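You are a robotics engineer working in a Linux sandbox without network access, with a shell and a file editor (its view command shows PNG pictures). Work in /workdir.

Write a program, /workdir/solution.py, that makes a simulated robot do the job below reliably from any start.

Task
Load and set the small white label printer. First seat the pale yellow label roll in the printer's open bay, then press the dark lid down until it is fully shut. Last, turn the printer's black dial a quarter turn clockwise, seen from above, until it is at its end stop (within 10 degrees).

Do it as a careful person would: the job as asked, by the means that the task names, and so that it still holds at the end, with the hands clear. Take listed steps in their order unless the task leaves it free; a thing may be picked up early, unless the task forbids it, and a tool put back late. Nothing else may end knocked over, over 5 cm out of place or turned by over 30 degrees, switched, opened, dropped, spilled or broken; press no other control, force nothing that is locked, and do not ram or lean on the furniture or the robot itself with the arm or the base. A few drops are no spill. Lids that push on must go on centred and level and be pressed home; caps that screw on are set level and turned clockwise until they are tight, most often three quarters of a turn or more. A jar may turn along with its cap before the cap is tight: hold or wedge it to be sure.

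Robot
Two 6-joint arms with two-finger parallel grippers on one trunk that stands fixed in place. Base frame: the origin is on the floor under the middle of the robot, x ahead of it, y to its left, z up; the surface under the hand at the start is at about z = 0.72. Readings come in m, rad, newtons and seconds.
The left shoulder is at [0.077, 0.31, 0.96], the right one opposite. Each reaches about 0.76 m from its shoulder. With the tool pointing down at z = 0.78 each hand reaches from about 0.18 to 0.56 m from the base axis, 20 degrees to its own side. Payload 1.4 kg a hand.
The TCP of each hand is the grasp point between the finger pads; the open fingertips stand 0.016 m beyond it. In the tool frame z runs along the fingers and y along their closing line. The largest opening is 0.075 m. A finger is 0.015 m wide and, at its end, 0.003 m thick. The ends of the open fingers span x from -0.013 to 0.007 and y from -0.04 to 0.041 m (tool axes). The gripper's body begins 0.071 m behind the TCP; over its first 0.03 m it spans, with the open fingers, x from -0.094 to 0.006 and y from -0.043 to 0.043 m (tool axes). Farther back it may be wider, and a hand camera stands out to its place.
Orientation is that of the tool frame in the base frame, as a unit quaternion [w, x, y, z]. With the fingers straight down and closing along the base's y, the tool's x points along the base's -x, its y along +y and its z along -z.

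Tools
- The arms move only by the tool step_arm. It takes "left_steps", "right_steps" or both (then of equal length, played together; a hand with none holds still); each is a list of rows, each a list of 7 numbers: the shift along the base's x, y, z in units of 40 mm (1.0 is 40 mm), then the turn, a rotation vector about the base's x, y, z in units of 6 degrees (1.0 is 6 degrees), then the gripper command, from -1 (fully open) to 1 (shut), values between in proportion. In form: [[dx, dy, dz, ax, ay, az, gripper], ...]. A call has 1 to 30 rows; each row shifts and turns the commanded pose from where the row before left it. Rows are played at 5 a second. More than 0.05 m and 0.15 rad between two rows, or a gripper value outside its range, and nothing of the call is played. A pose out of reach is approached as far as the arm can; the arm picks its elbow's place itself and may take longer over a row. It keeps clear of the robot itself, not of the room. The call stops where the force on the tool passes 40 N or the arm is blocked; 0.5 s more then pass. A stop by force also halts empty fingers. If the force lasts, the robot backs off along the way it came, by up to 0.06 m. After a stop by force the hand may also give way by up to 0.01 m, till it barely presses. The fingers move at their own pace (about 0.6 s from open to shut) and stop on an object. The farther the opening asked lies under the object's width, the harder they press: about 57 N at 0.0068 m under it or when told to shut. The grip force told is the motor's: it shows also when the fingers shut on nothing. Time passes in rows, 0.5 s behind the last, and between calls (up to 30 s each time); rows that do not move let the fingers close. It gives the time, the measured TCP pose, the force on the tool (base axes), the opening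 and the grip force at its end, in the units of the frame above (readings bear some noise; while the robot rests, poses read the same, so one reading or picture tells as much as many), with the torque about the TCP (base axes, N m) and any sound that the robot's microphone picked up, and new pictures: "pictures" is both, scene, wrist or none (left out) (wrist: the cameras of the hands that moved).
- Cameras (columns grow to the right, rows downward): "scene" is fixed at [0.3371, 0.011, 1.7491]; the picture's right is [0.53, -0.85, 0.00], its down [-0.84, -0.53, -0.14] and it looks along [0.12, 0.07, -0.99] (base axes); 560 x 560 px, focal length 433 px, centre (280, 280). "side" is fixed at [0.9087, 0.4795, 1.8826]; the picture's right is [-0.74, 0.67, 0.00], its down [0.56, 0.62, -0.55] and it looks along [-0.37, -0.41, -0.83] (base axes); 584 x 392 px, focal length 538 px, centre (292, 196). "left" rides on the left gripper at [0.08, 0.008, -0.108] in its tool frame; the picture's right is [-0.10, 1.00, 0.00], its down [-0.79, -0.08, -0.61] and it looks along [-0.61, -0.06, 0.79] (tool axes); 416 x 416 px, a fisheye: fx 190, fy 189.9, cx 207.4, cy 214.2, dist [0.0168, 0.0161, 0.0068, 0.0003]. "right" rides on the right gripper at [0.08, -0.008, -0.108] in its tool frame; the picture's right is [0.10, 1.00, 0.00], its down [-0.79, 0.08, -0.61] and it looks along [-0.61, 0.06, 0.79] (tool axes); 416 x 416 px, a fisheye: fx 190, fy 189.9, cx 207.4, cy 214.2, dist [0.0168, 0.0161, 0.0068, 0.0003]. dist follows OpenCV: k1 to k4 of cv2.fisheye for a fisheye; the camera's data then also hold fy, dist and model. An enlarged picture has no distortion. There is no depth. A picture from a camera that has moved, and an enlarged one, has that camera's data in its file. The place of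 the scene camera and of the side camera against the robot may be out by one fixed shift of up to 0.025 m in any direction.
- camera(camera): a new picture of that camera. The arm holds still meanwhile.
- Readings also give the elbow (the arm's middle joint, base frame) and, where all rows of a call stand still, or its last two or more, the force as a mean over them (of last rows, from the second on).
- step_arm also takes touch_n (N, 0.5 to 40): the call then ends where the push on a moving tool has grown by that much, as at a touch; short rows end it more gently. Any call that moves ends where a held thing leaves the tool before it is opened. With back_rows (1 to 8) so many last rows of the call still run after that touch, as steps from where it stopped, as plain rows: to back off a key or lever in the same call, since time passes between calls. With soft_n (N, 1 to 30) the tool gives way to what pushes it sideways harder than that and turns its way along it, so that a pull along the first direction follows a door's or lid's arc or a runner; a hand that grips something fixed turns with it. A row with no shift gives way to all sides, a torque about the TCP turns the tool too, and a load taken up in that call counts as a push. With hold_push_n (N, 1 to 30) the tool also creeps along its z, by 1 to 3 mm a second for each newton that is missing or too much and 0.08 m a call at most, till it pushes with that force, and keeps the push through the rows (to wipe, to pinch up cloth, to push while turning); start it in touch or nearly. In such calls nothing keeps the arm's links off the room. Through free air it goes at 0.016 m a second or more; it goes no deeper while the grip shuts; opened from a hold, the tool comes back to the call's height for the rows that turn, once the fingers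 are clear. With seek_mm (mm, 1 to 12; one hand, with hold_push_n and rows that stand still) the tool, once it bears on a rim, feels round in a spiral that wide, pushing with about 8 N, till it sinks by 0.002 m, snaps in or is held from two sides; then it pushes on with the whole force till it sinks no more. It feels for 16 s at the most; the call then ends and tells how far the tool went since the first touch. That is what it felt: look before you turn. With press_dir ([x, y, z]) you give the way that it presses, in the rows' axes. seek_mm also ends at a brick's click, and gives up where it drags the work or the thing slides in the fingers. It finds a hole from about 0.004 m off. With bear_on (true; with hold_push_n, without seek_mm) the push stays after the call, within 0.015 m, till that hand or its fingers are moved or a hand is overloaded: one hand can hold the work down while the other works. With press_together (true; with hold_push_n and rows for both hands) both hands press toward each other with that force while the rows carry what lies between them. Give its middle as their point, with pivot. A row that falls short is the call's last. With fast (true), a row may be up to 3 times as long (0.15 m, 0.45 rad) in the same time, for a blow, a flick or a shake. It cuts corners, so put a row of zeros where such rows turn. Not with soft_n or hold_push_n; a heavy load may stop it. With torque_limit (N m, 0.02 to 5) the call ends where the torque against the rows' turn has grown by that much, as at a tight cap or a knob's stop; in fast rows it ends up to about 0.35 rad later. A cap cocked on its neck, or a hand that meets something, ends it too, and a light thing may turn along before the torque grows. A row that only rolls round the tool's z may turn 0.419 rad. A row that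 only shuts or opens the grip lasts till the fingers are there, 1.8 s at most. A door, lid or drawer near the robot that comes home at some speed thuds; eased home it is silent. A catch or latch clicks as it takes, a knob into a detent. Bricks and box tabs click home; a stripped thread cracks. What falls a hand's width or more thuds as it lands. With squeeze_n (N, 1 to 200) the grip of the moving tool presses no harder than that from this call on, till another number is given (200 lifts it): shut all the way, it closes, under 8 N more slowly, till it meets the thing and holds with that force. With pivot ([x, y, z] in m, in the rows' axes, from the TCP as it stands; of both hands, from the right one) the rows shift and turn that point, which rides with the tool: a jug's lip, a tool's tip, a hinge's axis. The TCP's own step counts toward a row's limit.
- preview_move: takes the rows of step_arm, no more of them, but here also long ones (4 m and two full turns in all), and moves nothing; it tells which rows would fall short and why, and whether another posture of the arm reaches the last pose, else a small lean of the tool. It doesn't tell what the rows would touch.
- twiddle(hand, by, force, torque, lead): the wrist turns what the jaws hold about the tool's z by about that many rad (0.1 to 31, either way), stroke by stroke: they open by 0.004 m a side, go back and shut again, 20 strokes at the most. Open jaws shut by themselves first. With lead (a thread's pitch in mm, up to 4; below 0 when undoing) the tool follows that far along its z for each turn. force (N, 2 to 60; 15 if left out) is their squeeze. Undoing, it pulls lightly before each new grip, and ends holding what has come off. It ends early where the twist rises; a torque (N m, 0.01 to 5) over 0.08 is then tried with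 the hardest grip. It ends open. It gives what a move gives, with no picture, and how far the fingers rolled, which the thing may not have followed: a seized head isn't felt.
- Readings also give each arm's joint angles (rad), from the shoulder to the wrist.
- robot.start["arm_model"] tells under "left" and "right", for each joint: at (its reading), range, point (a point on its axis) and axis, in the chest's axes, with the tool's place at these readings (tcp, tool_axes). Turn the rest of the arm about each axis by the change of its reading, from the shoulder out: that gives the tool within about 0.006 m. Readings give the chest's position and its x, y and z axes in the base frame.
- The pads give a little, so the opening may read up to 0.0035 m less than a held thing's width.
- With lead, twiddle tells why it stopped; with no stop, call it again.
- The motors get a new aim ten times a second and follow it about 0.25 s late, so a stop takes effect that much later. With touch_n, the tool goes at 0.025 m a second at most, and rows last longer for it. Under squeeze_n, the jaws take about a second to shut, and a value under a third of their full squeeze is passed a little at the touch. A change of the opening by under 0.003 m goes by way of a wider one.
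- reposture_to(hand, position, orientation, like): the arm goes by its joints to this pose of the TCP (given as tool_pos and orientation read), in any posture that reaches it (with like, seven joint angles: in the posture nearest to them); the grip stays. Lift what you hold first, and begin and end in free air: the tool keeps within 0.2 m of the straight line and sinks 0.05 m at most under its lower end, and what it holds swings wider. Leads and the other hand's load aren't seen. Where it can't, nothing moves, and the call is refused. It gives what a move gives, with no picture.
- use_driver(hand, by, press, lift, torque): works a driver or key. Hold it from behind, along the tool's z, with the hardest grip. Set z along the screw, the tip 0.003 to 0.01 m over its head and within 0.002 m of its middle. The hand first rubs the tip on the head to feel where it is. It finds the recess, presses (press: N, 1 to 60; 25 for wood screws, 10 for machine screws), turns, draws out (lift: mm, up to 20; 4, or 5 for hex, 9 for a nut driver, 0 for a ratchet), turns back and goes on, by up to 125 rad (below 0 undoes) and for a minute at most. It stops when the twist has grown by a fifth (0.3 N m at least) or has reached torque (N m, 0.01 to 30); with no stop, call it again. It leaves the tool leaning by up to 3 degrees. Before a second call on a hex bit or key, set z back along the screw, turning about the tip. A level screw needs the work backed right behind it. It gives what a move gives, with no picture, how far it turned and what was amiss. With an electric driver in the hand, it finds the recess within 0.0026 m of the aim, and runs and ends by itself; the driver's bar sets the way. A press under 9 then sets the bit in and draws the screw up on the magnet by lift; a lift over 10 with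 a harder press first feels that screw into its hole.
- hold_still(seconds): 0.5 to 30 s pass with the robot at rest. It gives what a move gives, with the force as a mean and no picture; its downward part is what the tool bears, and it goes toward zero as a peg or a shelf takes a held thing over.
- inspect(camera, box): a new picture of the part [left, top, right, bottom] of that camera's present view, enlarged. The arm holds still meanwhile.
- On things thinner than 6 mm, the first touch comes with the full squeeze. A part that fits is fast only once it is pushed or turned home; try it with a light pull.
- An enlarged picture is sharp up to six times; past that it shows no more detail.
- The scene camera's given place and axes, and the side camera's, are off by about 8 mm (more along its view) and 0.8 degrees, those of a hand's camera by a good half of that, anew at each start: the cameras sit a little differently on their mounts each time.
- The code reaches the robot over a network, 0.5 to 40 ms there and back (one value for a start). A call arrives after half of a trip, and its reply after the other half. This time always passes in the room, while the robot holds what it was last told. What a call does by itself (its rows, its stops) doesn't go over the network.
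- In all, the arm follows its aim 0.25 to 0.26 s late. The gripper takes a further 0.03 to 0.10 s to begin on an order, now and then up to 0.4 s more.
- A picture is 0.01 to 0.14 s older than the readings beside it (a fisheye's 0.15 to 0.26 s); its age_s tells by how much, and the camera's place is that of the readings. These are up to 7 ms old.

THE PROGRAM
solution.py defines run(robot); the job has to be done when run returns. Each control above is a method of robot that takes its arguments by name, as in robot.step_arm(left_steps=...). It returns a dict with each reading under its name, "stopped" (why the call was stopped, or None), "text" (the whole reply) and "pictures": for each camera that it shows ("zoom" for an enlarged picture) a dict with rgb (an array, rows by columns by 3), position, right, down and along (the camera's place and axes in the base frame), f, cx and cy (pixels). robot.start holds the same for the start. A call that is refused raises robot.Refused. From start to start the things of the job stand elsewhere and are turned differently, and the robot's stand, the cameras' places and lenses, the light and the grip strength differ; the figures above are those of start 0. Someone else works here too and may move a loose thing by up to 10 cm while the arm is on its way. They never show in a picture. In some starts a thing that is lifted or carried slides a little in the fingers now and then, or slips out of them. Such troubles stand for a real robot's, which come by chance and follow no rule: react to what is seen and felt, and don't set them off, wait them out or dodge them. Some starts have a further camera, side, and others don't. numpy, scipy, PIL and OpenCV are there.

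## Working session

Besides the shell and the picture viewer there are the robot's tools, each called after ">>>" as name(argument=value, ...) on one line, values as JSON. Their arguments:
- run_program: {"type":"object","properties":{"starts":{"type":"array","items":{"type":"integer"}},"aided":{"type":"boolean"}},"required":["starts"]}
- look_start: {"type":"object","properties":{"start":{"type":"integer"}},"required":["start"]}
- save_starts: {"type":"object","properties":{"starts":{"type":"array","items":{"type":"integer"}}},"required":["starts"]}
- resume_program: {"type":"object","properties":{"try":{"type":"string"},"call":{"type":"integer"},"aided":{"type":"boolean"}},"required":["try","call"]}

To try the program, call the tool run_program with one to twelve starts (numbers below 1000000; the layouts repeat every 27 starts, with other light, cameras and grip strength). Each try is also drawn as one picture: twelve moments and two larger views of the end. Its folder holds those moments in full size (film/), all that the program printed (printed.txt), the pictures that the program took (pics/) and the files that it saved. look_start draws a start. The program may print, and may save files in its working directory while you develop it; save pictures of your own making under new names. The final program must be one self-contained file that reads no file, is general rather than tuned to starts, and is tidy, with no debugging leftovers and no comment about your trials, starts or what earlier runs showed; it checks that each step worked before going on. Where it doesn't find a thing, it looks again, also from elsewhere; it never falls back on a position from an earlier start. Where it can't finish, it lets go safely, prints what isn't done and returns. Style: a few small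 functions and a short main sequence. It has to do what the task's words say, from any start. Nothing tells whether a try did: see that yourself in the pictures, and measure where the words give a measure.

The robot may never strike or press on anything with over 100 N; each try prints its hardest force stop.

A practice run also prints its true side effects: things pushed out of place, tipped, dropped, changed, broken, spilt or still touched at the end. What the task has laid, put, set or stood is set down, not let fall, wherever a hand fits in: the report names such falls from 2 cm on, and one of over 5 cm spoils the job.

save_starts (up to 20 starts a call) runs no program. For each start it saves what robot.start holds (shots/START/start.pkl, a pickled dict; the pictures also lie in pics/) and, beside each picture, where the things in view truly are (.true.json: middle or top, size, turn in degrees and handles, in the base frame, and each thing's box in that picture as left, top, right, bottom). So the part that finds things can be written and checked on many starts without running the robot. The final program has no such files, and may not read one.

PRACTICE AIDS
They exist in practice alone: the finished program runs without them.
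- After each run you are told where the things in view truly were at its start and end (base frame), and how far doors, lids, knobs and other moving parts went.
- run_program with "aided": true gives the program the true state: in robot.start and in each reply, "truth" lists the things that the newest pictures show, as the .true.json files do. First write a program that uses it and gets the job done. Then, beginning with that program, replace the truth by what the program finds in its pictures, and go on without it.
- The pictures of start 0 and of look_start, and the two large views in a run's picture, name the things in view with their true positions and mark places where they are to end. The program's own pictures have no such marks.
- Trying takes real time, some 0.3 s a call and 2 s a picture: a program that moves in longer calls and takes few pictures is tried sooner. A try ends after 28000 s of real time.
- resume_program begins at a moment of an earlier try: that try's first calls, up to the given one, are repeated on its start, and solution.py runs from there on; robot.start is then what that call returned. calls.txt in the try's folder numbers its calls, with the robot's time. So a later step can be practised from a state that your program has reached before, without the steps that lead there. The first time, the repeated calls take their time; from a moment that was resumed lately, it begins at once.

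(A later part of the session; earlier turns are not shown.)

```bash
cd /workdir && ls && cat core.py
```

```text
a.txt
ba.py
clear.py
core.py
dev.py
fingerpar.pkl
kin.py
mont.py
pics
runs
shots
solution.py
start0
t1.py
t2.py
t3.py
t4.py
t5.py
tab.py
v
vis.py
"""Seat the label roll in the printer's bay, shut the lid and turn the dial to its end stop."""
import itertools

import cv2
import numpy as np
from scipy.ndimage import map_coordinates
from scipy.spatial.transform import Rotation

COUNTER_Z = 0.72
WORK_CENTRE, WORK_HALF = (0.52, 0.0), (0.34, 0.5)

# Printer frame: origin under its middle, x to its right, y toward the hinge, z up.
DECK_Z, RIM_Z = 0.0495, 0.078
BAY, BAY_HALF = np.array([0.0, 0.0365, 0.012]), np.array([0.06, 0.045])
HINGE = np.array([0.0, 0.087, 0.082])
LID_LENGTH, LID_OPEN = 0.1015, 105.0
DIAL = np.array([-0.025, -0.0537, DECK_Z])
DISC_TOP, RIDGE_TOP, DIAL_STOP = 0.0065, 0.0208, 60.0
ROLL_RADIUS, ROLL_HEIGHT = 0.026, 0.045

# Tool frame: a finger's sections (z, x of its back edge, thickness) and its outline as the hand's camera sees it.
MAX_OPEN = 0.075
FINGERTIP = np.array([0.002, 0.0, 0.016])
FINGER = np.array([(0.016, -0.002, 0.003), (0.005, -0.013, 0.0055), (-0.0065, -0.026, 0.007), (-0.028, -0.05, 0.015),
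                   (-0.045, -0.07, 0.023), (-0.052, -0.094, 0.025), (-0.07, -0.094, 0.027)])
FINGER_OUTLINE = 0.001 * np.array([(5, 23.7, -48), (5, 14.5, -26.5), (5, 6.7, -6.5), (5, 5.5, 3), (5, 2.7, 17.2),
                                   (2, 0.4, 17.2), (-7, -1.2, 6), (-19, -0.4, -6.5), (-45, 2.2, -29)])

WHITE, BLACK, SLATE, BLUE = (215, 212, 203), (38, 37, 35), (58, 57, 66), (85, 145, 190)
YELLOW, CORE, WOOD = (234, 225, 159), (55, 52, 42), (180, 150, 100)
SIDE_LIGHT = np.array([0.62, 0.55, 0.44])


class Trouble(Exception):
    """A step did not go as it should."""


# ---------------------------------------------------------------- geometry

def frame(pos=(0, 0, 0), **turns):
    """A 4x4 pose from a position and turns in degrees about moving axes, in the order given."""
    pose = np.eye(4)
    if turns:
        pose[:3, :3] = Rotation.from_euler(''.join(turns).upper(), [list(turns.values())], degrees=True).as_matrix()[0]
    pose[:3, 3] = pos
    return pose


def tool_frame(pos, heading, tilt, lean=0):
    """The tool pointing down, its tip swung by tilt toward the heading and by lean to the left of that."""
    return frame(pos, z=heading, x=lean, y=180 - tilt)


def shifted(pose, shift):
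    return frame(shift) @ pose


def raised(pose, height):
    return shifted(pose, (0, 0, height))


def apply(pose, points):
    return np.asarray(points) @ pose[:3, :3].T + pose[:3, 3]


def nudge(pose, twist, centre):
    """The pose shifted by twist[:3] and turned by twist[3:] about its own point centre."""
    out = pose.copy()
    out[:3, :3] = Rotation.from_rotvec(twist[3:]).as_matrix() @ pose[:3, :3]
    out[:3, 3] = apply(pose, centre) + twist[:3] - out[:3, :3] @ centre
    return out


def between(start, end):
    """The shift and the rotation vector that lead from one pose to another."""
    return np.r_[end[:3, 3] - start[:3, 3], Rotation.from_matrix(end[:3, :3] @ start[:3, :3].T).as_rotvec()]


def unit(v):
    return v / (np.linalg.norm(v, axis=-1, keepdims=True) + 1e-12)


def bearing(v):
    return np.degrees(np.arctan2(v[1], v[0]))


def wrap(angle):
    return (angle + 180) % 360 - 180


def grid(centre, half, step):
    xs, ys = (np.arange(c - h, c + h + 1e-9, step) for c, h in zip(centre, np.broadcast_to(half, 2)))
    return np.array([(x, y, centre[2]) for x in xs for y in ys])


def tones(rgb):
    """Brightness, blueness and greenness; exposure and colour cast only offset them."""
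    r, g, b = np.moveaxis(np.log(np.asarray(rgb, np.float32) + 12), -1, 0)
    return np.stack([(r + g + b) / 3, 2 * (b - g), 5 * (g - r)], -1)


def along_lines(lines, step):
    """Points about a step apart on straight lines given by their ends, and the lines' directions there."""
    span = lines[:, 1] - lines[:, 0]
    counts = np.maximum(1, np.rint(np.linalg.norm(span, axis=1) / step)).astype(int)
    which = np.repeat(np.arange(len(lines)), counts)
    part = np.concatenate([(np.arange(n) + 0.5) / n for n in counts])
    return lines[which, 0] + part[:, None] * span[which], unit(span)[which]


class Prism:
    """A convex outline between two heights, placed by a pose; share weighs it in comparisons of colour."""

    def __init__(self, outline, heights, colour, pose=None, share=1.0):
        pose = frame() if pose is None else pose
        self.colour, self.share = np.array(colour, float), share
        self.foot, self.top = (apply(pose, [(*p, z) for p in outline]) for z in heights)
        up = pose[:3, 2]
        self.normals = np.vstack([unit(np.cross(np.roll(self.foot, -1, 0) - self.foot, up)), up, -up])
        self.offsets = np.sum(self.normals * np.vstack([self.foot, self.top[0], self.foot[0]]), 1)

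    def distance(self, points):
        beyond = self.normals @ points.T - self.offsets[:, None]
        side, end = beyond[:-2].max(0), beyond[-2:].max(0)
        return np.where((side > 0) & (end > 0), np.hypot(side, end), np.maximum(side, end))

    def hides(self, points, eye):
        """Which points lie behind this solid, seen from the eye."""
        rate = self.normals @ (eye - points).T + 1e-12
        cross = (self.offsets[:, None] - 3e-4 - self.normals @ points.T) / rate
        return np.where(rate < 0, cross, 0).max(0) < np.where(rate > 0, cross, 1).min(0)

    def edges(self, eye):
        """The ends of the edges that can show from the eye; a round side shows only its silhouette."""
        facing = (self.normals @ eye > self.offsets)[:-2]
        upright = (facing != np.roll(facing, 1)) | (len(facing) == 4)
        rings = [np.stack([ring, np.roll(ring, -1, 0)], 1) for ring in (self.foot, self.top)]
        return np.vstack(rings + [np.stack([self.foot, self.top], 1)[upright]])

    def surface(self, density, rng):
        """Points spread over the faces, with their normals and their colours in light from above."""
        foot, top = self.foot, self.top
        foot_on, top_on = np.roll(foot, -1, 0), np.roll(top, -1, 0)
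        triangles = np.vstack([np.stack(np.broadcast_arrays(*corners), 1) for corners in (
            (foot, foot_on, top), (top_on, top, foot_on), (top, top_on, top.mean(0)), (foot_on, foot, foot.mean(0)))])
        normals = np.cross(triangles[:, 1] - triangles[:, 0], triangles[:, 2] - triangles[:, 0])
        area, count = np.cumsum(np.linalg.norm(normals, axis=1)), int(density * self.share) + 1
        pick = np.searchsorted(area, (np.arange(count) + 0.5) / count * area[-1])
        points = np.einsum('ij,ijk->ik', rng.dirichlet(np.ones(3), count), triangles[pick])
        normals = unit(normals[pick])
        return points, normals, self.colour * (SIDE_LIGHT + (1 - SIDE_LIGHT) * np.clip(normals[:, 2:], 0, 1))


def box(x, y, z, colour, pose=None, share=1.0):
    return Prism([(x[0], y[0]), (x[1], y[0]), (x[1], y[1]), (x[0], y[1])], z, colour, pose, share)


def cylinder(radius, z, colour, pose=None, share=1.0):
    angle = np.linspace(0, 2 * np.pi, 32, endpoint=False)
    return Prism(radius * np.c_[np.cos(angle), np.sin(angle)], z, colour, pose, share)


# ---------------------------------------------------------------- models of the things

class Model:
    """A thing's solids and the patch of ground around it."""

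    def __init__(self, solids, ground=None, step=0.003):
        self.solids, self.ground, self.step, self.samples = solids, ground, step, {}
        self.centre = np.mean([np.vstack([s.foot, s.top]).mean(0) for s in solids], 0)

    def clearance(self, points):
        return min(s.distance(points).min() for s in self.solids)

    def visible(self, points, eye):
        return ~np.any([s.hides(points, eye) for s in self.solids], 0)

    def patches(self, eye, density):
        """Visible surface points and the tones expected there."""
        if density not in self.samples:
            rng = np.random.default_rng(0)
            parts = [s.surface(density, rng) for s in [*self.solids, self.ground] if s]
            self.samples[density] = [np.vstack(column) for column in zip(*parts)]
        points, normals, colours = self.samples[density]
        keep = np.flatnonzero(np.sum(unit(eye - points) * normals, 1) > 0.15)
        keep = keep[self.visible(points[keep], eye)]
        return points[keep], tones(colours[keep])

    def contours(self, eye):
        """Visible points on the edges, and the edges' directions."""
        points, tangents = along_lines(np.vstack([s.edges(eye) for s in self.solids]), self.step)
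        keep = self.visible(points, eye)
        return points[keep], tangents[keep]


class Fingers:
    """The dark outline of the two open fingers against whatever lies behind them."""
    centre = np.zeros(3)

    def __init__(self, opening):
        line = FINGER_OUTLINE + (0, opening / 2, 0)
        lines = [np.stack([one[:-1], one[1:]], 1) for one in (line, line[::-1] * (1, -1, 1))]
        self.points, self.tangents = along_lines(np.vstack(lines), 0.002)

    def contours(self, eye):
        return self.points, self.tangents

    def patches(self, eye, density):
        out = unit(np.cross(self.tangents, eye - self.points))
        points = np.vstack([self.points + gap * out for gap in (-0.0012, 0.0012, 0.003)])
        return points, tones(np.repeat([BLACK, (150, 145, 135), (150, 145, 135)], len(out), 0))


def lid_frame(angle):
    return frame(HINGE, x=-angle)


def printer_model(lid):
    wide, deep, high = (-0.065, 0.065), (-0.0085, 0.0815), (0, RIM_Z)
    return Model([box(wide, (-0.0865, -0.0135), (0, DECK_Z), WHITE, share=5),
                  box(wide, (-0.0135, -0.0085), high, WHITE), box(wide, (0.0815, 0.0865), high, WHITE),
                  box((-0.065, -0.06), deep, high, WHITE), box((0.06, 0.065), deep, high, WHITE),
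                  box((-0.06, 0.06), deep, (0, BAY[2]), WHITE, share=2),
                  box((0.0238, 0.0532), (-0.066, -0.0468), (DECK_Z, 0.0603), BLUE, share=1.2),
                  cylinder(0.0145, (0, DISC_TOP), BLACK, frame(DIAL), 1.2),
                  box((-0.016, 0.016), (-0.099, -0.09), (0.0025, 0.016), SLATE, lid_frame(lid), 0.1),
                  box(wide, (-LID_LENGTH, 0), (-0.0025, 0.0025), SLATE, lid_frame(lid), 3)],
                 box((-0.095, 0.095), (-0.12, 0.07), (-0.001, 0), WOOD, share=5))


def dial_model():
    """The dial on its deck, its white mark pointing along y."""
    return Model([cylinder(0.0145, (0, DISC_TOP), BLACK, share=4),
                  box((-0.0032, 0.0032), (-0.0132, 0.0132), (DISC_TOP, RIDGE_TOP), (55, 54, 52), share=6),
                  box((-0.0012, 0.0012), (0.0035, 0.0126), (RIDGE_TOP, RIDGE_TOP + 1e-4), WHITE, share=0.8)],
                 cylinder(0.024, (-0.001, 0), (170, 168, 160), share=10), step=0.001)


def roll_model(ground=WOOD, lying=False):
    """The roll about its middle, standing or lying along its x, on a ground of that colour or in the air."""
    half, pose = ROLL_HEIGHT / 2, frame(y=90 * lying)
    ends = [cylinder(0.0076, z, CORE, pose, 0.5) for z in ((half, half + 4e-4), (-half - 4e-4, -half))]
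    below = ROLL_RADIUS if lying else half
    return Model([cylinder(ROLL_RADIUS, (-half, half), YELLOW, pose, 7), *ends],
                 ground and cylinder(0.052, (-below - 0.001, -below), ground, share=5), step=0.002)


def hand_parts(opening):
    """Points on the two fingers, the gripper's body and its camera, in the tool frame."""
    heights = np.arange(0.016, -0.071, -0.004)
    back, thick = (np.interp(-heights, -FINGER[:, 0], FINGER[:, k]) for k in (1, 2))
    finger = np.array([(x, opening / 2 + y, z) for z, b, t in zip(heights, back, thick)
                       for x in np.linspace(b, 0.007, 4) for y in (0, t)])
    body = np.array(list(itertools.product(np.linspace(-0.094, 0.006, 5), np.linspace(-0.055, 0.055, 5), (-0.068, -0.1))))
    cube = apply(frame((0.092, 0, -0.124), y=-37.5), list(itertools.product((-0.012, 0.012), (-0.02, 0, 0.02), (-0.012, 0.012))))
    stalk = np.linspace((0, 0, -0.119), (0.08, 0, -0.119), 9)
    return [finger, finger * (1, -1, 1), body, np.vstack([cube, stalk])]


# ---------------------------------------------------------------- fitting models to pictures

def camera_pose(picture):
    pose = frame(picture['position'])
    pose[:3, :3] = Rotation.from_matrix(np.column_stack([picture[k] for k in ('right', 'down', 'along')])).as_matrix()
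    return pose


class View:
    """A picture, the pose of its camera and a mask of the part that shows the room."""

    def __init__(self, picture, pose):
        self.camera, self.pose = picture, pose
        self.rgb = np.asarray(picture['rgb'], np.float32)
        self.tones = tones(cv2.GaussianBlur(self.rgb, (0, 0), 0.8))
        self.open = np.zeros(self.rgb.shape[:2], np.uint8)
        self.open[3:-3, 3:-3] = 1
        if 'dist' in picture:
            rows, cols = np.indices(self.open.shape)
            self.open[np.hypot(cols - picture['cx'], rows - picture['cy']) > 1.14 * picture['f']] = 0

    def project(self, points):
        """Pixel indices (column, row) of points in the base frame."""
        cam = self.camera
        x, y, z = self.pose[:3, :3].T @ (points.reshape(-1, 3) - self.pose[:3, 3]).T
        if 'dist' in cam:
            off = np.sqrt(x * x + y * y) + 1e-12
            theta = np.arctan2(off, z)
            scale = theta * np.polyval([*cam['dist'][::-1], 1], theta ** 2) / off
        else:
            scale = 1 / np.maximum(z, 1e-3)
        pixels = x * scale * cam['f'] + cam['cx'], y * scale * cam.get('fy', cam['f']) + cam['cy']
        return np.stack(pixels, -1).reshape(*points.shape[:-1], 2) - 0.5

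    def index(self, pixels):
        height, width = self.open.shape
        cols, rows = (np.clip(pixels[..., k] + 0.5, 0, n - 1).astype(np.int32) for k, n in enumerate((width, height)))
        return rows * width + cols

    def shows(self, points):
        return self.open.take(self.index(self.project(points))) > 0

    def cover(self, points):
        """Leave out of every comparison what lies behind the convex body around these points."""
        hull = cv2.convexHull(np.clip(self.project(points), -3000, 3000).astype(np.int32))
        cv2.fillConvexPoly(self.open, hull, 0)
        cv2.polylines(self.open, [hull], True, 0, 5)

    def sample(self, pixels):
        at = [pixels[..., 1], pixels[..., 0]]
        return np.stack([map_coordinates(self.rgb[..., k], at, order=1, mode='nearest') for k in range(3)], -1)

    def eye_in(self, pose):
        return apply(np.linalg.inv(pose), self.pose[:3, 3])

    def box_around(self, point, radius):
        """The box of pixels around a ball, for an enlarged picture."""
        pixels = self.project(point + radius * np.vstack([self.pose[:3, :2].T, -self.pose[:3, :2].T]))
        corners = np.clip([pixels.min(0), pixels.max(0) + 1], 0, self.open.shape[::-1])
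        return [int(v) for v in corners.ravel()]


def likeness(view, points, expected):
    """Agreement (up to 1) of seen and expected tones, for each of several placings of the points."""
    index = view.index(view.project(points))
    shown = view.open.take(index).astype(np.float32)
    seen = view.tones.reshape(-1, 3).take(index, 0) * shown[..., None]
    count = shown.sum(1) + 1e-6
    seen_sum, expected_sum = np.ones(len(expected), np.float32) @ seen, shown @ expected
    seen = seen.reshape(len(seen), -1)
    both = seen @ expected.ravel() - (seen_sum * expected_sum).sum(1) / count
    power = np.einsum('ij,ij->i', seen, seen) + shown @ (expected ** 2).sum(1)
    power -= (seen_sum ** 2 + expected_sum ** 2).sum(1) / count
    return np.minimum(1, count / (0.5 * len(expected) + 1)) * 2 * both / (power + 0.01 * count)


def likeness_at(view, model, pose):
    points, expected = model.patches(view.eye_in(pose), 120)
    return likeness(view, apply(pose, points)[None], expected)[0]


def scan(view, model, spots, headings, count):
    """The best few poses among the spots and headings, no two at the same place."""
    spots = spots[view.shows(spots)]
    cells = np.floor(spots[:, :2] / 0.2) @ (1, 1000)
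    found = []
    for cell, heading in itertools.product(np.unique(cells), headings):
        group = spots[cells == cell]
        pose = frame(group.mean(0), z=heading)
        points, expected = model.patches(view.eye_in(pose), 16)
        scores = likeness(view, points @ pose[:3, :3].T + group[:, None], expected)
        found += [(scores[i], group[i], heading) for i in np.argsort(-scores)[:10]]
    poses = []
    for _, spot, heading in sorted(found, key=lambda f: -f[0]):
        if len(poses) < count and all(np.linalg.norm(spot - p[:3, 3]) > 0.03 for p in poses):
            poses.append(frame(spot, z=heading))
    return poses


def search(view, model, pose, spread):
    """The pose near the given one whose colours agree best with the picture, by a cross-entropy search."""
    rng = np.random.default_rng(0)
    mean, cov = np.zeros(6), np.diag(np.square(spread) + 1e-12)
    for step in range(10):
        if step % 4 == 0:
            points, expected = model.patches(view.eye_in(nudge(pose, mean, model.centre)), 50)
            points = (points - model.centre) @ pose[:3, :3].T
        twists = rng.multivariate_normal(mean, cov, 1200 if step == 0 else 300)
        turned = points @ Rotation.from_rotvec(twists[:, 3:]).as_matrix().transpose(0, 2, 1)
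        scores = likeness(view, turned + (apply(pose, model.centre) + twists[:, :3])[:, None], expected)
        scores -= 0.002 * np.sum((twists / (np.asarray(spread) + 1e-5)) ** 2, 1)
        best = twists[np.argsort(-scores)[:25]]
        mean, cov = best.mean(0), 0.3 * cov + 0.9 * np.cov(best.T)
    return nudge(pose, mean, model.centre)


def edge_offsets(view, points, tangents, reach):
    """For each contour point: its pixel, its normal, the way to the picture's edge and the trust in that (0 to 1)."""
    pixels = view.project(points)
    along = unit(view.project(points + 1e-4 * tangents) - pixels)
    normals = along[:, ::-1] * (1, -1)
    steps = np.arange(-reach - 1, reach + 1.01, 0.5)
    line = pixels[:, None] + steps[:, None] * normals[:, None]
    profile = np.sqrt(5 + np.mean([view.sample(line + k * along[:, None]) for k in (-1.5, 0, 1.5)], 0))
    slope = np.linalg.norm(profile[:, 2:] - profile[:, :-2], axis=2)
    before, here, after, steps = slope[:, :-2], slope[:, 1:-1], slope[:, 2:], steps[2:-2]
    peaks = here * ((here >= before) & (here > after))
    at = np.arange(len(points)), np.argmax(peaks * np.exp(-0.5 * (steps / (0.6 * reach)) ** 2), 1)
    fraction = (after[at] - before[at]) / (np.abs(2 * here[at] - before[at] - after[at]) + 1e-6)
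    trust = np.where(view.open.take(view.index(line)).all(1), np.minimum(peaks[at] / 1.2, 1), np.nan)
    return pixels, normals, steps[at[1]] + 0.25 * np.clip(fraction, -1, 1), trust


def align(view, model, pose, guess, spread):
    """The pose that puts the model's edges on the picture's, and the share of its edges that then match."""
    stiffness = (np.asarray(spread) + 1e-6) ** -2
    for reach in (8, 6, 5, 4, 3, 3, 2, 2):
        points, tangents = model.contours(view.eye_in(pose))
        pixels, normals, offset, trust = edge_offsets(view, apply(pose, points), tangents @ pose[:3, :3].T, reach)
        moved = [view.project(apply(nudge(pose, 1e-5 * e, model.centre), points)) for e in np.eye(6)]
        slope = np.stack([np.sum((m - pixels) * normals, 1) / 1e-5 for m in moved], 1)
        strayed = between(guess @ frame(model.centre), pose @ frame(model.centre))
        step = np.zeros(6)
        for _ in range(8):
            weight = 0.3 * np.nan_to_num(trust) / (1 + ((offset - slope @ step) / (0.35 * reach)) ** 2) ** 2
            step = np.linalg.solve((slope.T * weight) @ slope + np.diag(stiffness),
                                   (slope.T * weight) @ offset - stiffness * strayed)
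        pose = nudge(pose, step, model.centre)
    matched = (np.abs(offset - slope @ step) < 1.2) & (trust > 0.2)
    return pose, matched.sum() / max(np.isfinite(trust).sum(), 0.3 * len(points), 1)


def fit(view, model, guess, spread):
    """The model's pose near the guess, and how well its edges and colours match the picture (up to 1)."""
    fits = [align(view, model, start, guess, spread) for start in (guess, search(view, model, guess, spread))]
    return max(((pose, edges * likeness_at(view, model, pose)) for pose, edges in fits), key=lambda f: f[1])


def find(view, model, spots, headings, spread, count=4):
    """The best fit of the model among the spots and headings."""
    fits = [fit(view, model, pose, spread) for pose in scan(view, model, spots, headings, count)]
    return max(fits, key=lambda f: f[1], default=(None, 0.0))
```

```bash
cd /workdir && cat dev.py mont.py tab.py kin.py clear.py t4.py solution.py; ls runs
```

```text
from core import *
import pickle,time
from mont import montage
def overlay(view,model,pose,scale=2,col=(255,0,255),im=None):
    if im is None:
        im=view.rgb.copy();im[view.open==0]*=0.7
        im=cv2.resize(im.astype(np.uint8),None,fx=scale,fy=scale,interpolation=cv2.INTER_CUBIC)
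    p,_=model.contours(view.eye_in(pose))
    for u,v in (view.project(apply(pose,p))+.5)*scale-.5:
        if abs(u)<5000 and abs(v)<5000: cv2.circle(im,(int(round(u*8)),int(round(v*8))),7,col,-1,cv2.LINE_AA,3)
    return im
def toolpose(r,s):
    q=r[s+'_orientation'];T=np.eye(4);T[:3,:3]=Rotation.from_quat([*q[1:],q[0]]).as_matrix();T[:3,3]=r[s+'_tool_pos'];return T
def show6(T):
    return '%s mm %s deg'%(np.round(T[:3,3]*1000,1),np.round(np.degrees(Rotation.from_matrix(T[:3,:3]).as_rotvec()),1))
def true_printer(T):
    t=T['price label printer'];return frame([*t['centre'][:2],.72],z=t['yaw'])
def V(p):return View(p,camera_pose(p))
import sys,pickle,numpy as np,cv2
def montage(ims,cols,path,size=None):
    ims=[cv2.resize(i,size,interpolation=cv2.INTER_AREA) if size else i for i in ims]
    h=max(i.shape[0] for i in ims);w=max(i.shape[1] for i in ims)
    rows=(len(ims)+cols-1)//cols
    M=np.zeros((rows*h,cols*w,3),np.uint8)
    for k,i in enumerate(ims):
        M[k//cols*h:k//cols*h+i.shape[0],k%cols*w:k%cols*w+i.shape[1]]=i
    cv2.imwrite(path,M[...,::-1])
if __name__=='__main__':
    for n,rg in enumerate([range(0,9),range(9,18),range(18,27)]):
        ims=[]
        for s in rg:
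            d=pickle.load(open(f'shots/{s}/start.pkl','rb'))
            im=d['pictures']['scene']['rgb'].copy()
            cv2.putText(im,str(s),(5,25),0,0.9,(255,0,255),2)
            ims.append(im)
        montage(ims,3,f'v/scenes{n}.png')
import json,pickle,glob,sys,numpy as np
def things(s):
    T={}
    for f in sorted(glob.glob(f'shots/{s}/pics/*.true.json')):
        for t in json.load(open(f))['things']:
            T.setdefault(t['name'],t)
    return T
if __name__=='__main__':
  for s in range(40):
    d=pickle.load(open(f'shots/{s}/start.pkl','rb'))
    T=things(s)
    g=lambda n,k:T.get(n,{}).get(k)
    print(s,list(d['pictures'].keys())[-1],'roll',g('label roll','centre'),g('label roll','size'),g('label roll','tilt'),'prn',g('price label printer','centre'),g('price label printer','size'),g('price label printer','yaw'),'bay',g('label roll bay','size'),'lid',g('label roll lid','now'),'dial',g('price dial','now'),g('price dial','shut_open'))
  for s in range(40):
    d=pickle.load(open(f'shots/{s}/start.pkl','rb'))
    T=things(s)
    print(s,d['left_tool_pos'],d['right_tool_pos'],d['chest position'],d['pictures']['scene']['position'],d['pictures']['scene']['f'],d['pictures']['scene']['rgb'].shape,[n for n in T if 'label' not in n and 'price' not in n and 'key' not in n])
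import numpy as np,pickle
from scipy.spatial.transform import Rotation as Rot
from scipy.optimize import least_squares
D=pickle.load(open('/workdir/shots/0/start.pkl','rb'))
class Kin:
    def __init__(s,start,side):
        m=start['arm_model'][side]
        s.at=np.array(m['at']);s.rng=np.array(m['range']);s.pt=np.array(m['point'])+start['chest position'];s.ax=np.array(m['axis'])
        s.tcp=np.array(m['tcp'])+start['chest position'];s.R=Rot.from_matrix(np.array(m['tool_axes']).T).as_matrix()
        s.idx=[0,1,3,4,5,6]
    def fk(s,q,jac=False):
        R=np.eye(3);t=np.zeros(3);P=[];A=[]
        for k,i in enumerate(s.idx):
            p=R@s.pt[i]+t;a=R@s.ax[i];a=a/np.linalg.norm(a)
            P.append(p);A.append(a)
            Q=Rot.from_rotvec(a*(q[k]-s.at[i])).as_matrix()
            R=Q@R;t=Q@(t-p)+p
        x=R@s.tcp+t
        if jac:
            J=np.array([np.r_[np.cross(a,x-p),a] for p,a in zip(P,A)]).T
            return x,R@s.R,J,P
        return x,R@s.R
    def ik(s,x,R,q=None,margin=0.05):
        lo=s.rng[s.idx,0]+margin;hi=s.rng[s.idx,1]-margin
        q=s.at[s.idx].copy() if q is None else q.copy()
        for it in range(80):
            p,Q,J,P=s.fk(q,True)
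            e=np.r_[x-p,0.2*Rot.from_matrix(R@Q.T).as_rotvec()]
            if np.linalg.norm(e)<2e-4:break
            J[3:]*=0.2
            dq=J.T@np.linalg.solve(J@J.T+1e-4*np.eye(6),e)
            q=np.clip(q+dq*min(1,0.3/np.abs(dq).max()),lo,hi)
        return q,np.linalg.norm(e)
def ori(head,tilt,lean=0):
    R0=np.diag([-1.,1,-1])
    return (Rot.from_euler('z',head,degrees=True)*Rot.from_euler('y',-tilt,degrees=True)*Rot.from_euler('x',lean,degrees=True)).as_matrix()@R0
if __name__=='__main__':
    K={s:Kin(D,s) for s in ('left','right')}
    def mintilt(k,x,head,emax=2.75):
        q=None
        for t in range(0,80,2):
            q,e=k.ik(np.array(x),ori(head,t))
            if e<1e-3 and q[2]<emax:return t,q
        return None,None
    for s in K:
        k=K[s]
        for el in (1.65,2.4,2.6,2.7,2.8,2.9,3.0):
            q=k.at[k.idx].copy();q[2]=el
            P=k.fk(q,True)[3];print(s,el,np.linalg.norm(P[3]-P[1]))
    for name,x in (('bay',[.571,-.076,.765]),('bayfar',[.606,-.112,.765]),('bay3',[.606,-.041,.765]),('roll',[.571,.151,.75]),('rollfar',[.705,.166,.75]),('dial',[.525,.005,.795]),('dialfar',[.56,-.031,.795]),('lid',[.631,-.135,.89])):
        for s in K:
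            b=K[s].pt[0];rad=np.degrees(np.arctan2(x[1]-b[1],x[0]-b[0]))
            print(name,s,'r=%.3f'%np.hypot(x[1]-b[1],x[0]-b[0]),'radial %.0f'%rad,[(h,mintilt(K[s],x,rad+h)[0]) for h in (-110,-90,-60,-30,0,30,60,90,110)])
from kin import *
import itertools
from scipy.optimize import minimize,differential_evolution
def boxpts(lo,hi,n=3):
    return np.array(list(itertools.product(*[np.linspace(a,b,n) for a,b in zip(lo,hi)])))
def hand(w):
    P=[]
    for z in np.arange(0.016,-0.07,-0.004):
        t=0.003+0.28*(0.016-z);back=max(-0.094,-0.003-1.1*(0.016-z))
        for x in np.linspace(back,0.007,5):
            for s in(-1,1):P+=[(x,s*w/2,z),(x,s*(w/2+t),z)]
    P=np.array(P)
    body=boxpts((-.094,-.055,-.10),(.006,.055,-.071),5)
    cube=boxpts((-.012,)*3,(.012,)*3)@Rot.from_euler('y',-37.5,degrees=True).as_matrix().T+(.092,.009,-.124)
    stalk=np.array([(x,.005,-.119) for x in np.linspace(0,.08,9)])
    return np.vstack([P,body,cube,stalk]),len(P),len(P)+len(body)
B=[((-.065,-.0865,0),(.065,-.0135,.05)),((-.065,-.0135,0),(.065,-.0085,.078)),((-.065,.0815,0),(.065,.0865,.078)),((-.065,-.0135,0),(-.06,.0865,.078)),((.06,-.0135,0),(.065,.0865,.078)),((.023,-.0665,.05),(.054,-.0465,.061)),((-.039,-.068,.05),(-.011,-.04,.07)),((-1,-1,-1),(1,1,0))]
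def sdf(P,lo,hi):
    q=np.abs(P-(np.add(lo,hi)/2))-np.subtract(hi,lo)/2
def clr(P):
    d=[sdf(P,*b) for b in B]
    L=(P-(0,.087,.082))@Rot.from_euler('x',-105,degrees=True).as_matrix()
    d.append(sdf(L,(-.065,-.1015,-.0025),(.065,0,.0025)))
    return np.array(d)
K={s:Kin(D,s) for s in('left','right')}
Rp=Rot.from_euler('z',-135,degrees=True).as_matrix()
H,n1,n2=hand(0.062)
def reach(k,x,R):
    q,e=k.ik(x,R,margin=-0.0)
    P=k.fk(q,True)[3]
    return 0.516-np.linalg.norm(P[3]-P[1])-e*3
if __name__=='__main__':
  for prn in [(.546,-.05),(.581,-.015),(.546,-.121),(.581,-.086),(.51,-.086),(.475,-.05),(.546,.02)]:
    o=np.array([*prn,.72])
    for s in K:
        def f(v,show=False):
            tilt,head,dx,dy=v[0]*100,v[1]*100,v[2]/10,v[3]/10
            R=ori(-45+head,tilt);c=np.array([dx,.0365+dy,.012+.036])
            Rl=Rp.T@R
            d=clr(H@Rl.T+c)
            cr=min(.06-.026-abs(dx),.045-.026-abs(dy))
            m=reach(K[s],Rp@c+o,R)
            if show:print(prn,s,'tilt %.0f head %.0f dx %.0f dy %.0f | finger %.1f body %.1f cam %.1f roll %.1f reach %.1f'%(tilt,head,dx*1e3,dy*1e3,d[:,:n1].min()*1e3,d[:,n1:n2].min()*1e3,d[:,n2:].min()*1e3,cr*1e3,m*1e3))
            return -min(d.min(),cr+.003,m+.002)
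        best=min((minimize(f,x0,method='Nelder-Mead',options=dict(initial_simplex=np.vstack([x0,x0+np.eye(4)*.06]),maxfev=150)) for x0 in ([np.array([.42,.03,0,.03])] if s=='left' else [np.array([.35,.1,0,0]),np.array([.3,.25,0,0])])),key=lambda r:r.fun)
        f(best.x,True)
from dev import *
from tab import things
import sys
M=printer_model(105);Rm=roll_model()
for s in map(int,sys.argv[1:]):
    d=pickle.load(open(f'shots/{s}/start.pkl','rb'));T=things(s)
    for c in ('scene','side'):
        if c=='side' and s%4:continue
        v=V(d['pictures'][c]);t=time.time()
        res=sorted([fit(v,M,p,[.01,.01,.01,.01,.01,.15]) for p in scan(v,M,grid((.52,0,.72),(.34,.5),.016),range(0,360,20),3)],key=lambda r:-r[1])
        p=res[0][0];t1=time.time()-t
        e=np.linalg.inv(true_printer(T))@p
        rr=sorted([fit(v,Rm,r,[.005,.005,.005,0,0,0]) for r in scan(v,Rm,grid((.52,0,.7425),(.34,.5),.006),[0],4)],key=lambda r:-r[1])
        fi=[]
        if c=='scene':
          for h in('left','right'):
            tool=toolpose(d,h);f,q=fit(V(d['pictures'][h]),Fingers(d[h+'_gripper_width']),tool,[.004]*3+[.004]*3);fi+=[round(float(q),2),np.round((np.linalg.inv(tool)@f)[:3,3]*1000,1).tolist()]
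        print(s,c,np.round([r[1] for r in res],2),np.round((p-true_printer(T))[:3,3]*1000),'%.1f'%np.degrees(np.arctan2(e[1,0],e[0,0])),'| roll',np.round([r[1] for r in rr[:3]],2),np.round((rr[0][0][:3,3]-T['label roll']['centre'])*1000),'t %.1f %.1f'%(t1,time.time()-t-t1),fi,flush=True)
import numpy as np,pickle
from scipy.spatial.transform import Rotation as Rot
def proj(p,X):
    d=np.array(X)-p['position']
    c=np.array([d@p['right'],d@p['down'],d@p['along']])
    if 'dist' in p:
        r=np.hypot(c[0],c[1]);th=np.arctan2(r,c[2]);k=p['dist']
        td=th*(1+k[0]*th**2+k[1]*th**4+k[2]*th**6+k[3]*th**8)
        return p['cx']+p['f']*td*c[0]/r,p['cy']+p['f']*td*c[1]/r,np.linalg.norm(c)
    return p['cx']+p['f']*c[0]/c[2],p['cy']+p['f']*c[1]/c[2],c[2]
def ori(head,tilt,lean=0):
    R0=np.diag([-1.,1,-1])
    return (Rot.from_euler('z',head,degrees=True)*Rot.from_euler('y',-tilt,degrees=True)*Rot.from_euler('x',lean,degrees=True)).as_matrix()@R0
def pose(r,s):
    q=r[s+'_orientation']
    return np.array(r[s+'_tool_pos']),Rot.from_quat([*q[1:],q[0]]).as_matrix()
def run(robot):
    last=[robot.start];log=[]
    T={t['name']:t for t in robot.start['truth']}
    cmd={s:pose(robot.start,s) for s in ('left','right')}
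    def show(tag,s):
        r=last[0];p,Q=pose(r,s);x,R=cmd[s]
        print(tag,'t',r['time'],p,'err',np.round((p-x)*1000,1),np.round(np.degrees(Rot.from_matrix(Q@R.T).as_rotvec()),1),r[s+'_force'],r[s+'_gripper_width'],r[s+'_joint angles'],r['stopped'])
    def go(x,R,g=-1,s='left',**kw):
        p,Q=cmd[s]
        d=np.array(x)-p;w=Rot.from_matrix(R@Q.T).as_rotvec()
        n=int(max(np.linalg.norm(d)/0.03,np.linalg.norm(w)/0.1))+1
        last[0]=robot.step_arm(**{s+'_steps':[[*(d/n/0.04),*(w/n/np.radians(6)),g]]*n+[[0]*6+[g]]*2},**kw)
        cmd[s]=(np.array(x),R)
        show('go',s)
    def zoom(cam,p,X,r,tag):
        u,v,z=proj(p,X);h=r*p['f']/z
        H,W=p['rgb'].shape[:2]
        box=[max(0,int(u-h)),max(0,int(v-h)),min(W,int(u+h)),min(H,int(v+h))]
        res=robot.inspect(camera=cam,box=box)
        z=res['pictures']['zoom']
        log.append(dict(tag=tag,cam=cam,pic=z,read=last[0],box=box,zoom=True))
        if cam=='left':print(box,res['text'],{k:v for k,v in z.items() if k!='rgb'})
    def look(s,X,r,tag):
        p=robot.camera(camera=s)['pictures'][s]
        log.append(dict(tag=tag,cam=s,pic=p,read=last[0],zoom=False))
        zoom(s,p,X,r,tag)
    P=np.array(T['price label printer']['centre']);roll=np.array(T['label roll']['centre']);bay=np.array(T['label roll bay']['top']);dial=np.array(T['price dial']['centre'])
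    for cam in ('scene','side'):
        if cam in robot.start['pictures']:zoom(cam,robot.start['pictures'][cam],P+[0,0,.03],.15,'printer')
    hd=np.degrees(np.arctan2(roll[1]-.3,roll[0]-.06))
    u=np.array([np.cos(np.radians(hd)),np.sin(np.radians(hd)),0])
    R=ori(hd,42)
    go(roll+[0,0,.14]-.06*u,R);look('left',roll,.06,'roll_far')
    go(roll+[0,0,.06]-.04*u,R);look('left',roll,.06,'roll_near')
    x=cmd['left'][0]
    for k in range(1,6):go(x+[0,0,.001*k],R)
    for k in range(4,-3,-1):go(x+[0,0,.001*k],R)
    go(x+[0,0,.1],R)
    R=ori(-42,45);yp=np.array([.707,-.707,0])
    go(bay+[0,0,.17]-.08*yp,R);look('left',P,.15,'bay_far')
    go(bay+[0,0,.115]-.01*yp,R);look('left',P,.11,'bay_near')
    go(bay+[0,0,.17]-.08*yp,R)
    go(dial+[0,0,.07],ori(-15,33),g=-.0);look('left',P,.13,'dial')
    zoom('left',log[-2]['pic'],dial,.05,'dial_zoom')
    go(dial+[-.1,.1,.2],ori(-15,20),g=-1)
    go(robot.start['left_tool_pos'],ori(0,0))
    go(bay+[-.05,-.08,.24],ori(10,35),s='right');look('right',P,.15,'lid')
    for e in log:e['read']={k:v for k,v in e['read'].items() if k!='pictures'}
    pickle.dump(dict(log=log,truth=T,start=robot.start),open('log.pkl','wb'))
003_start3
004_start3
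005_start15
005_start3
```

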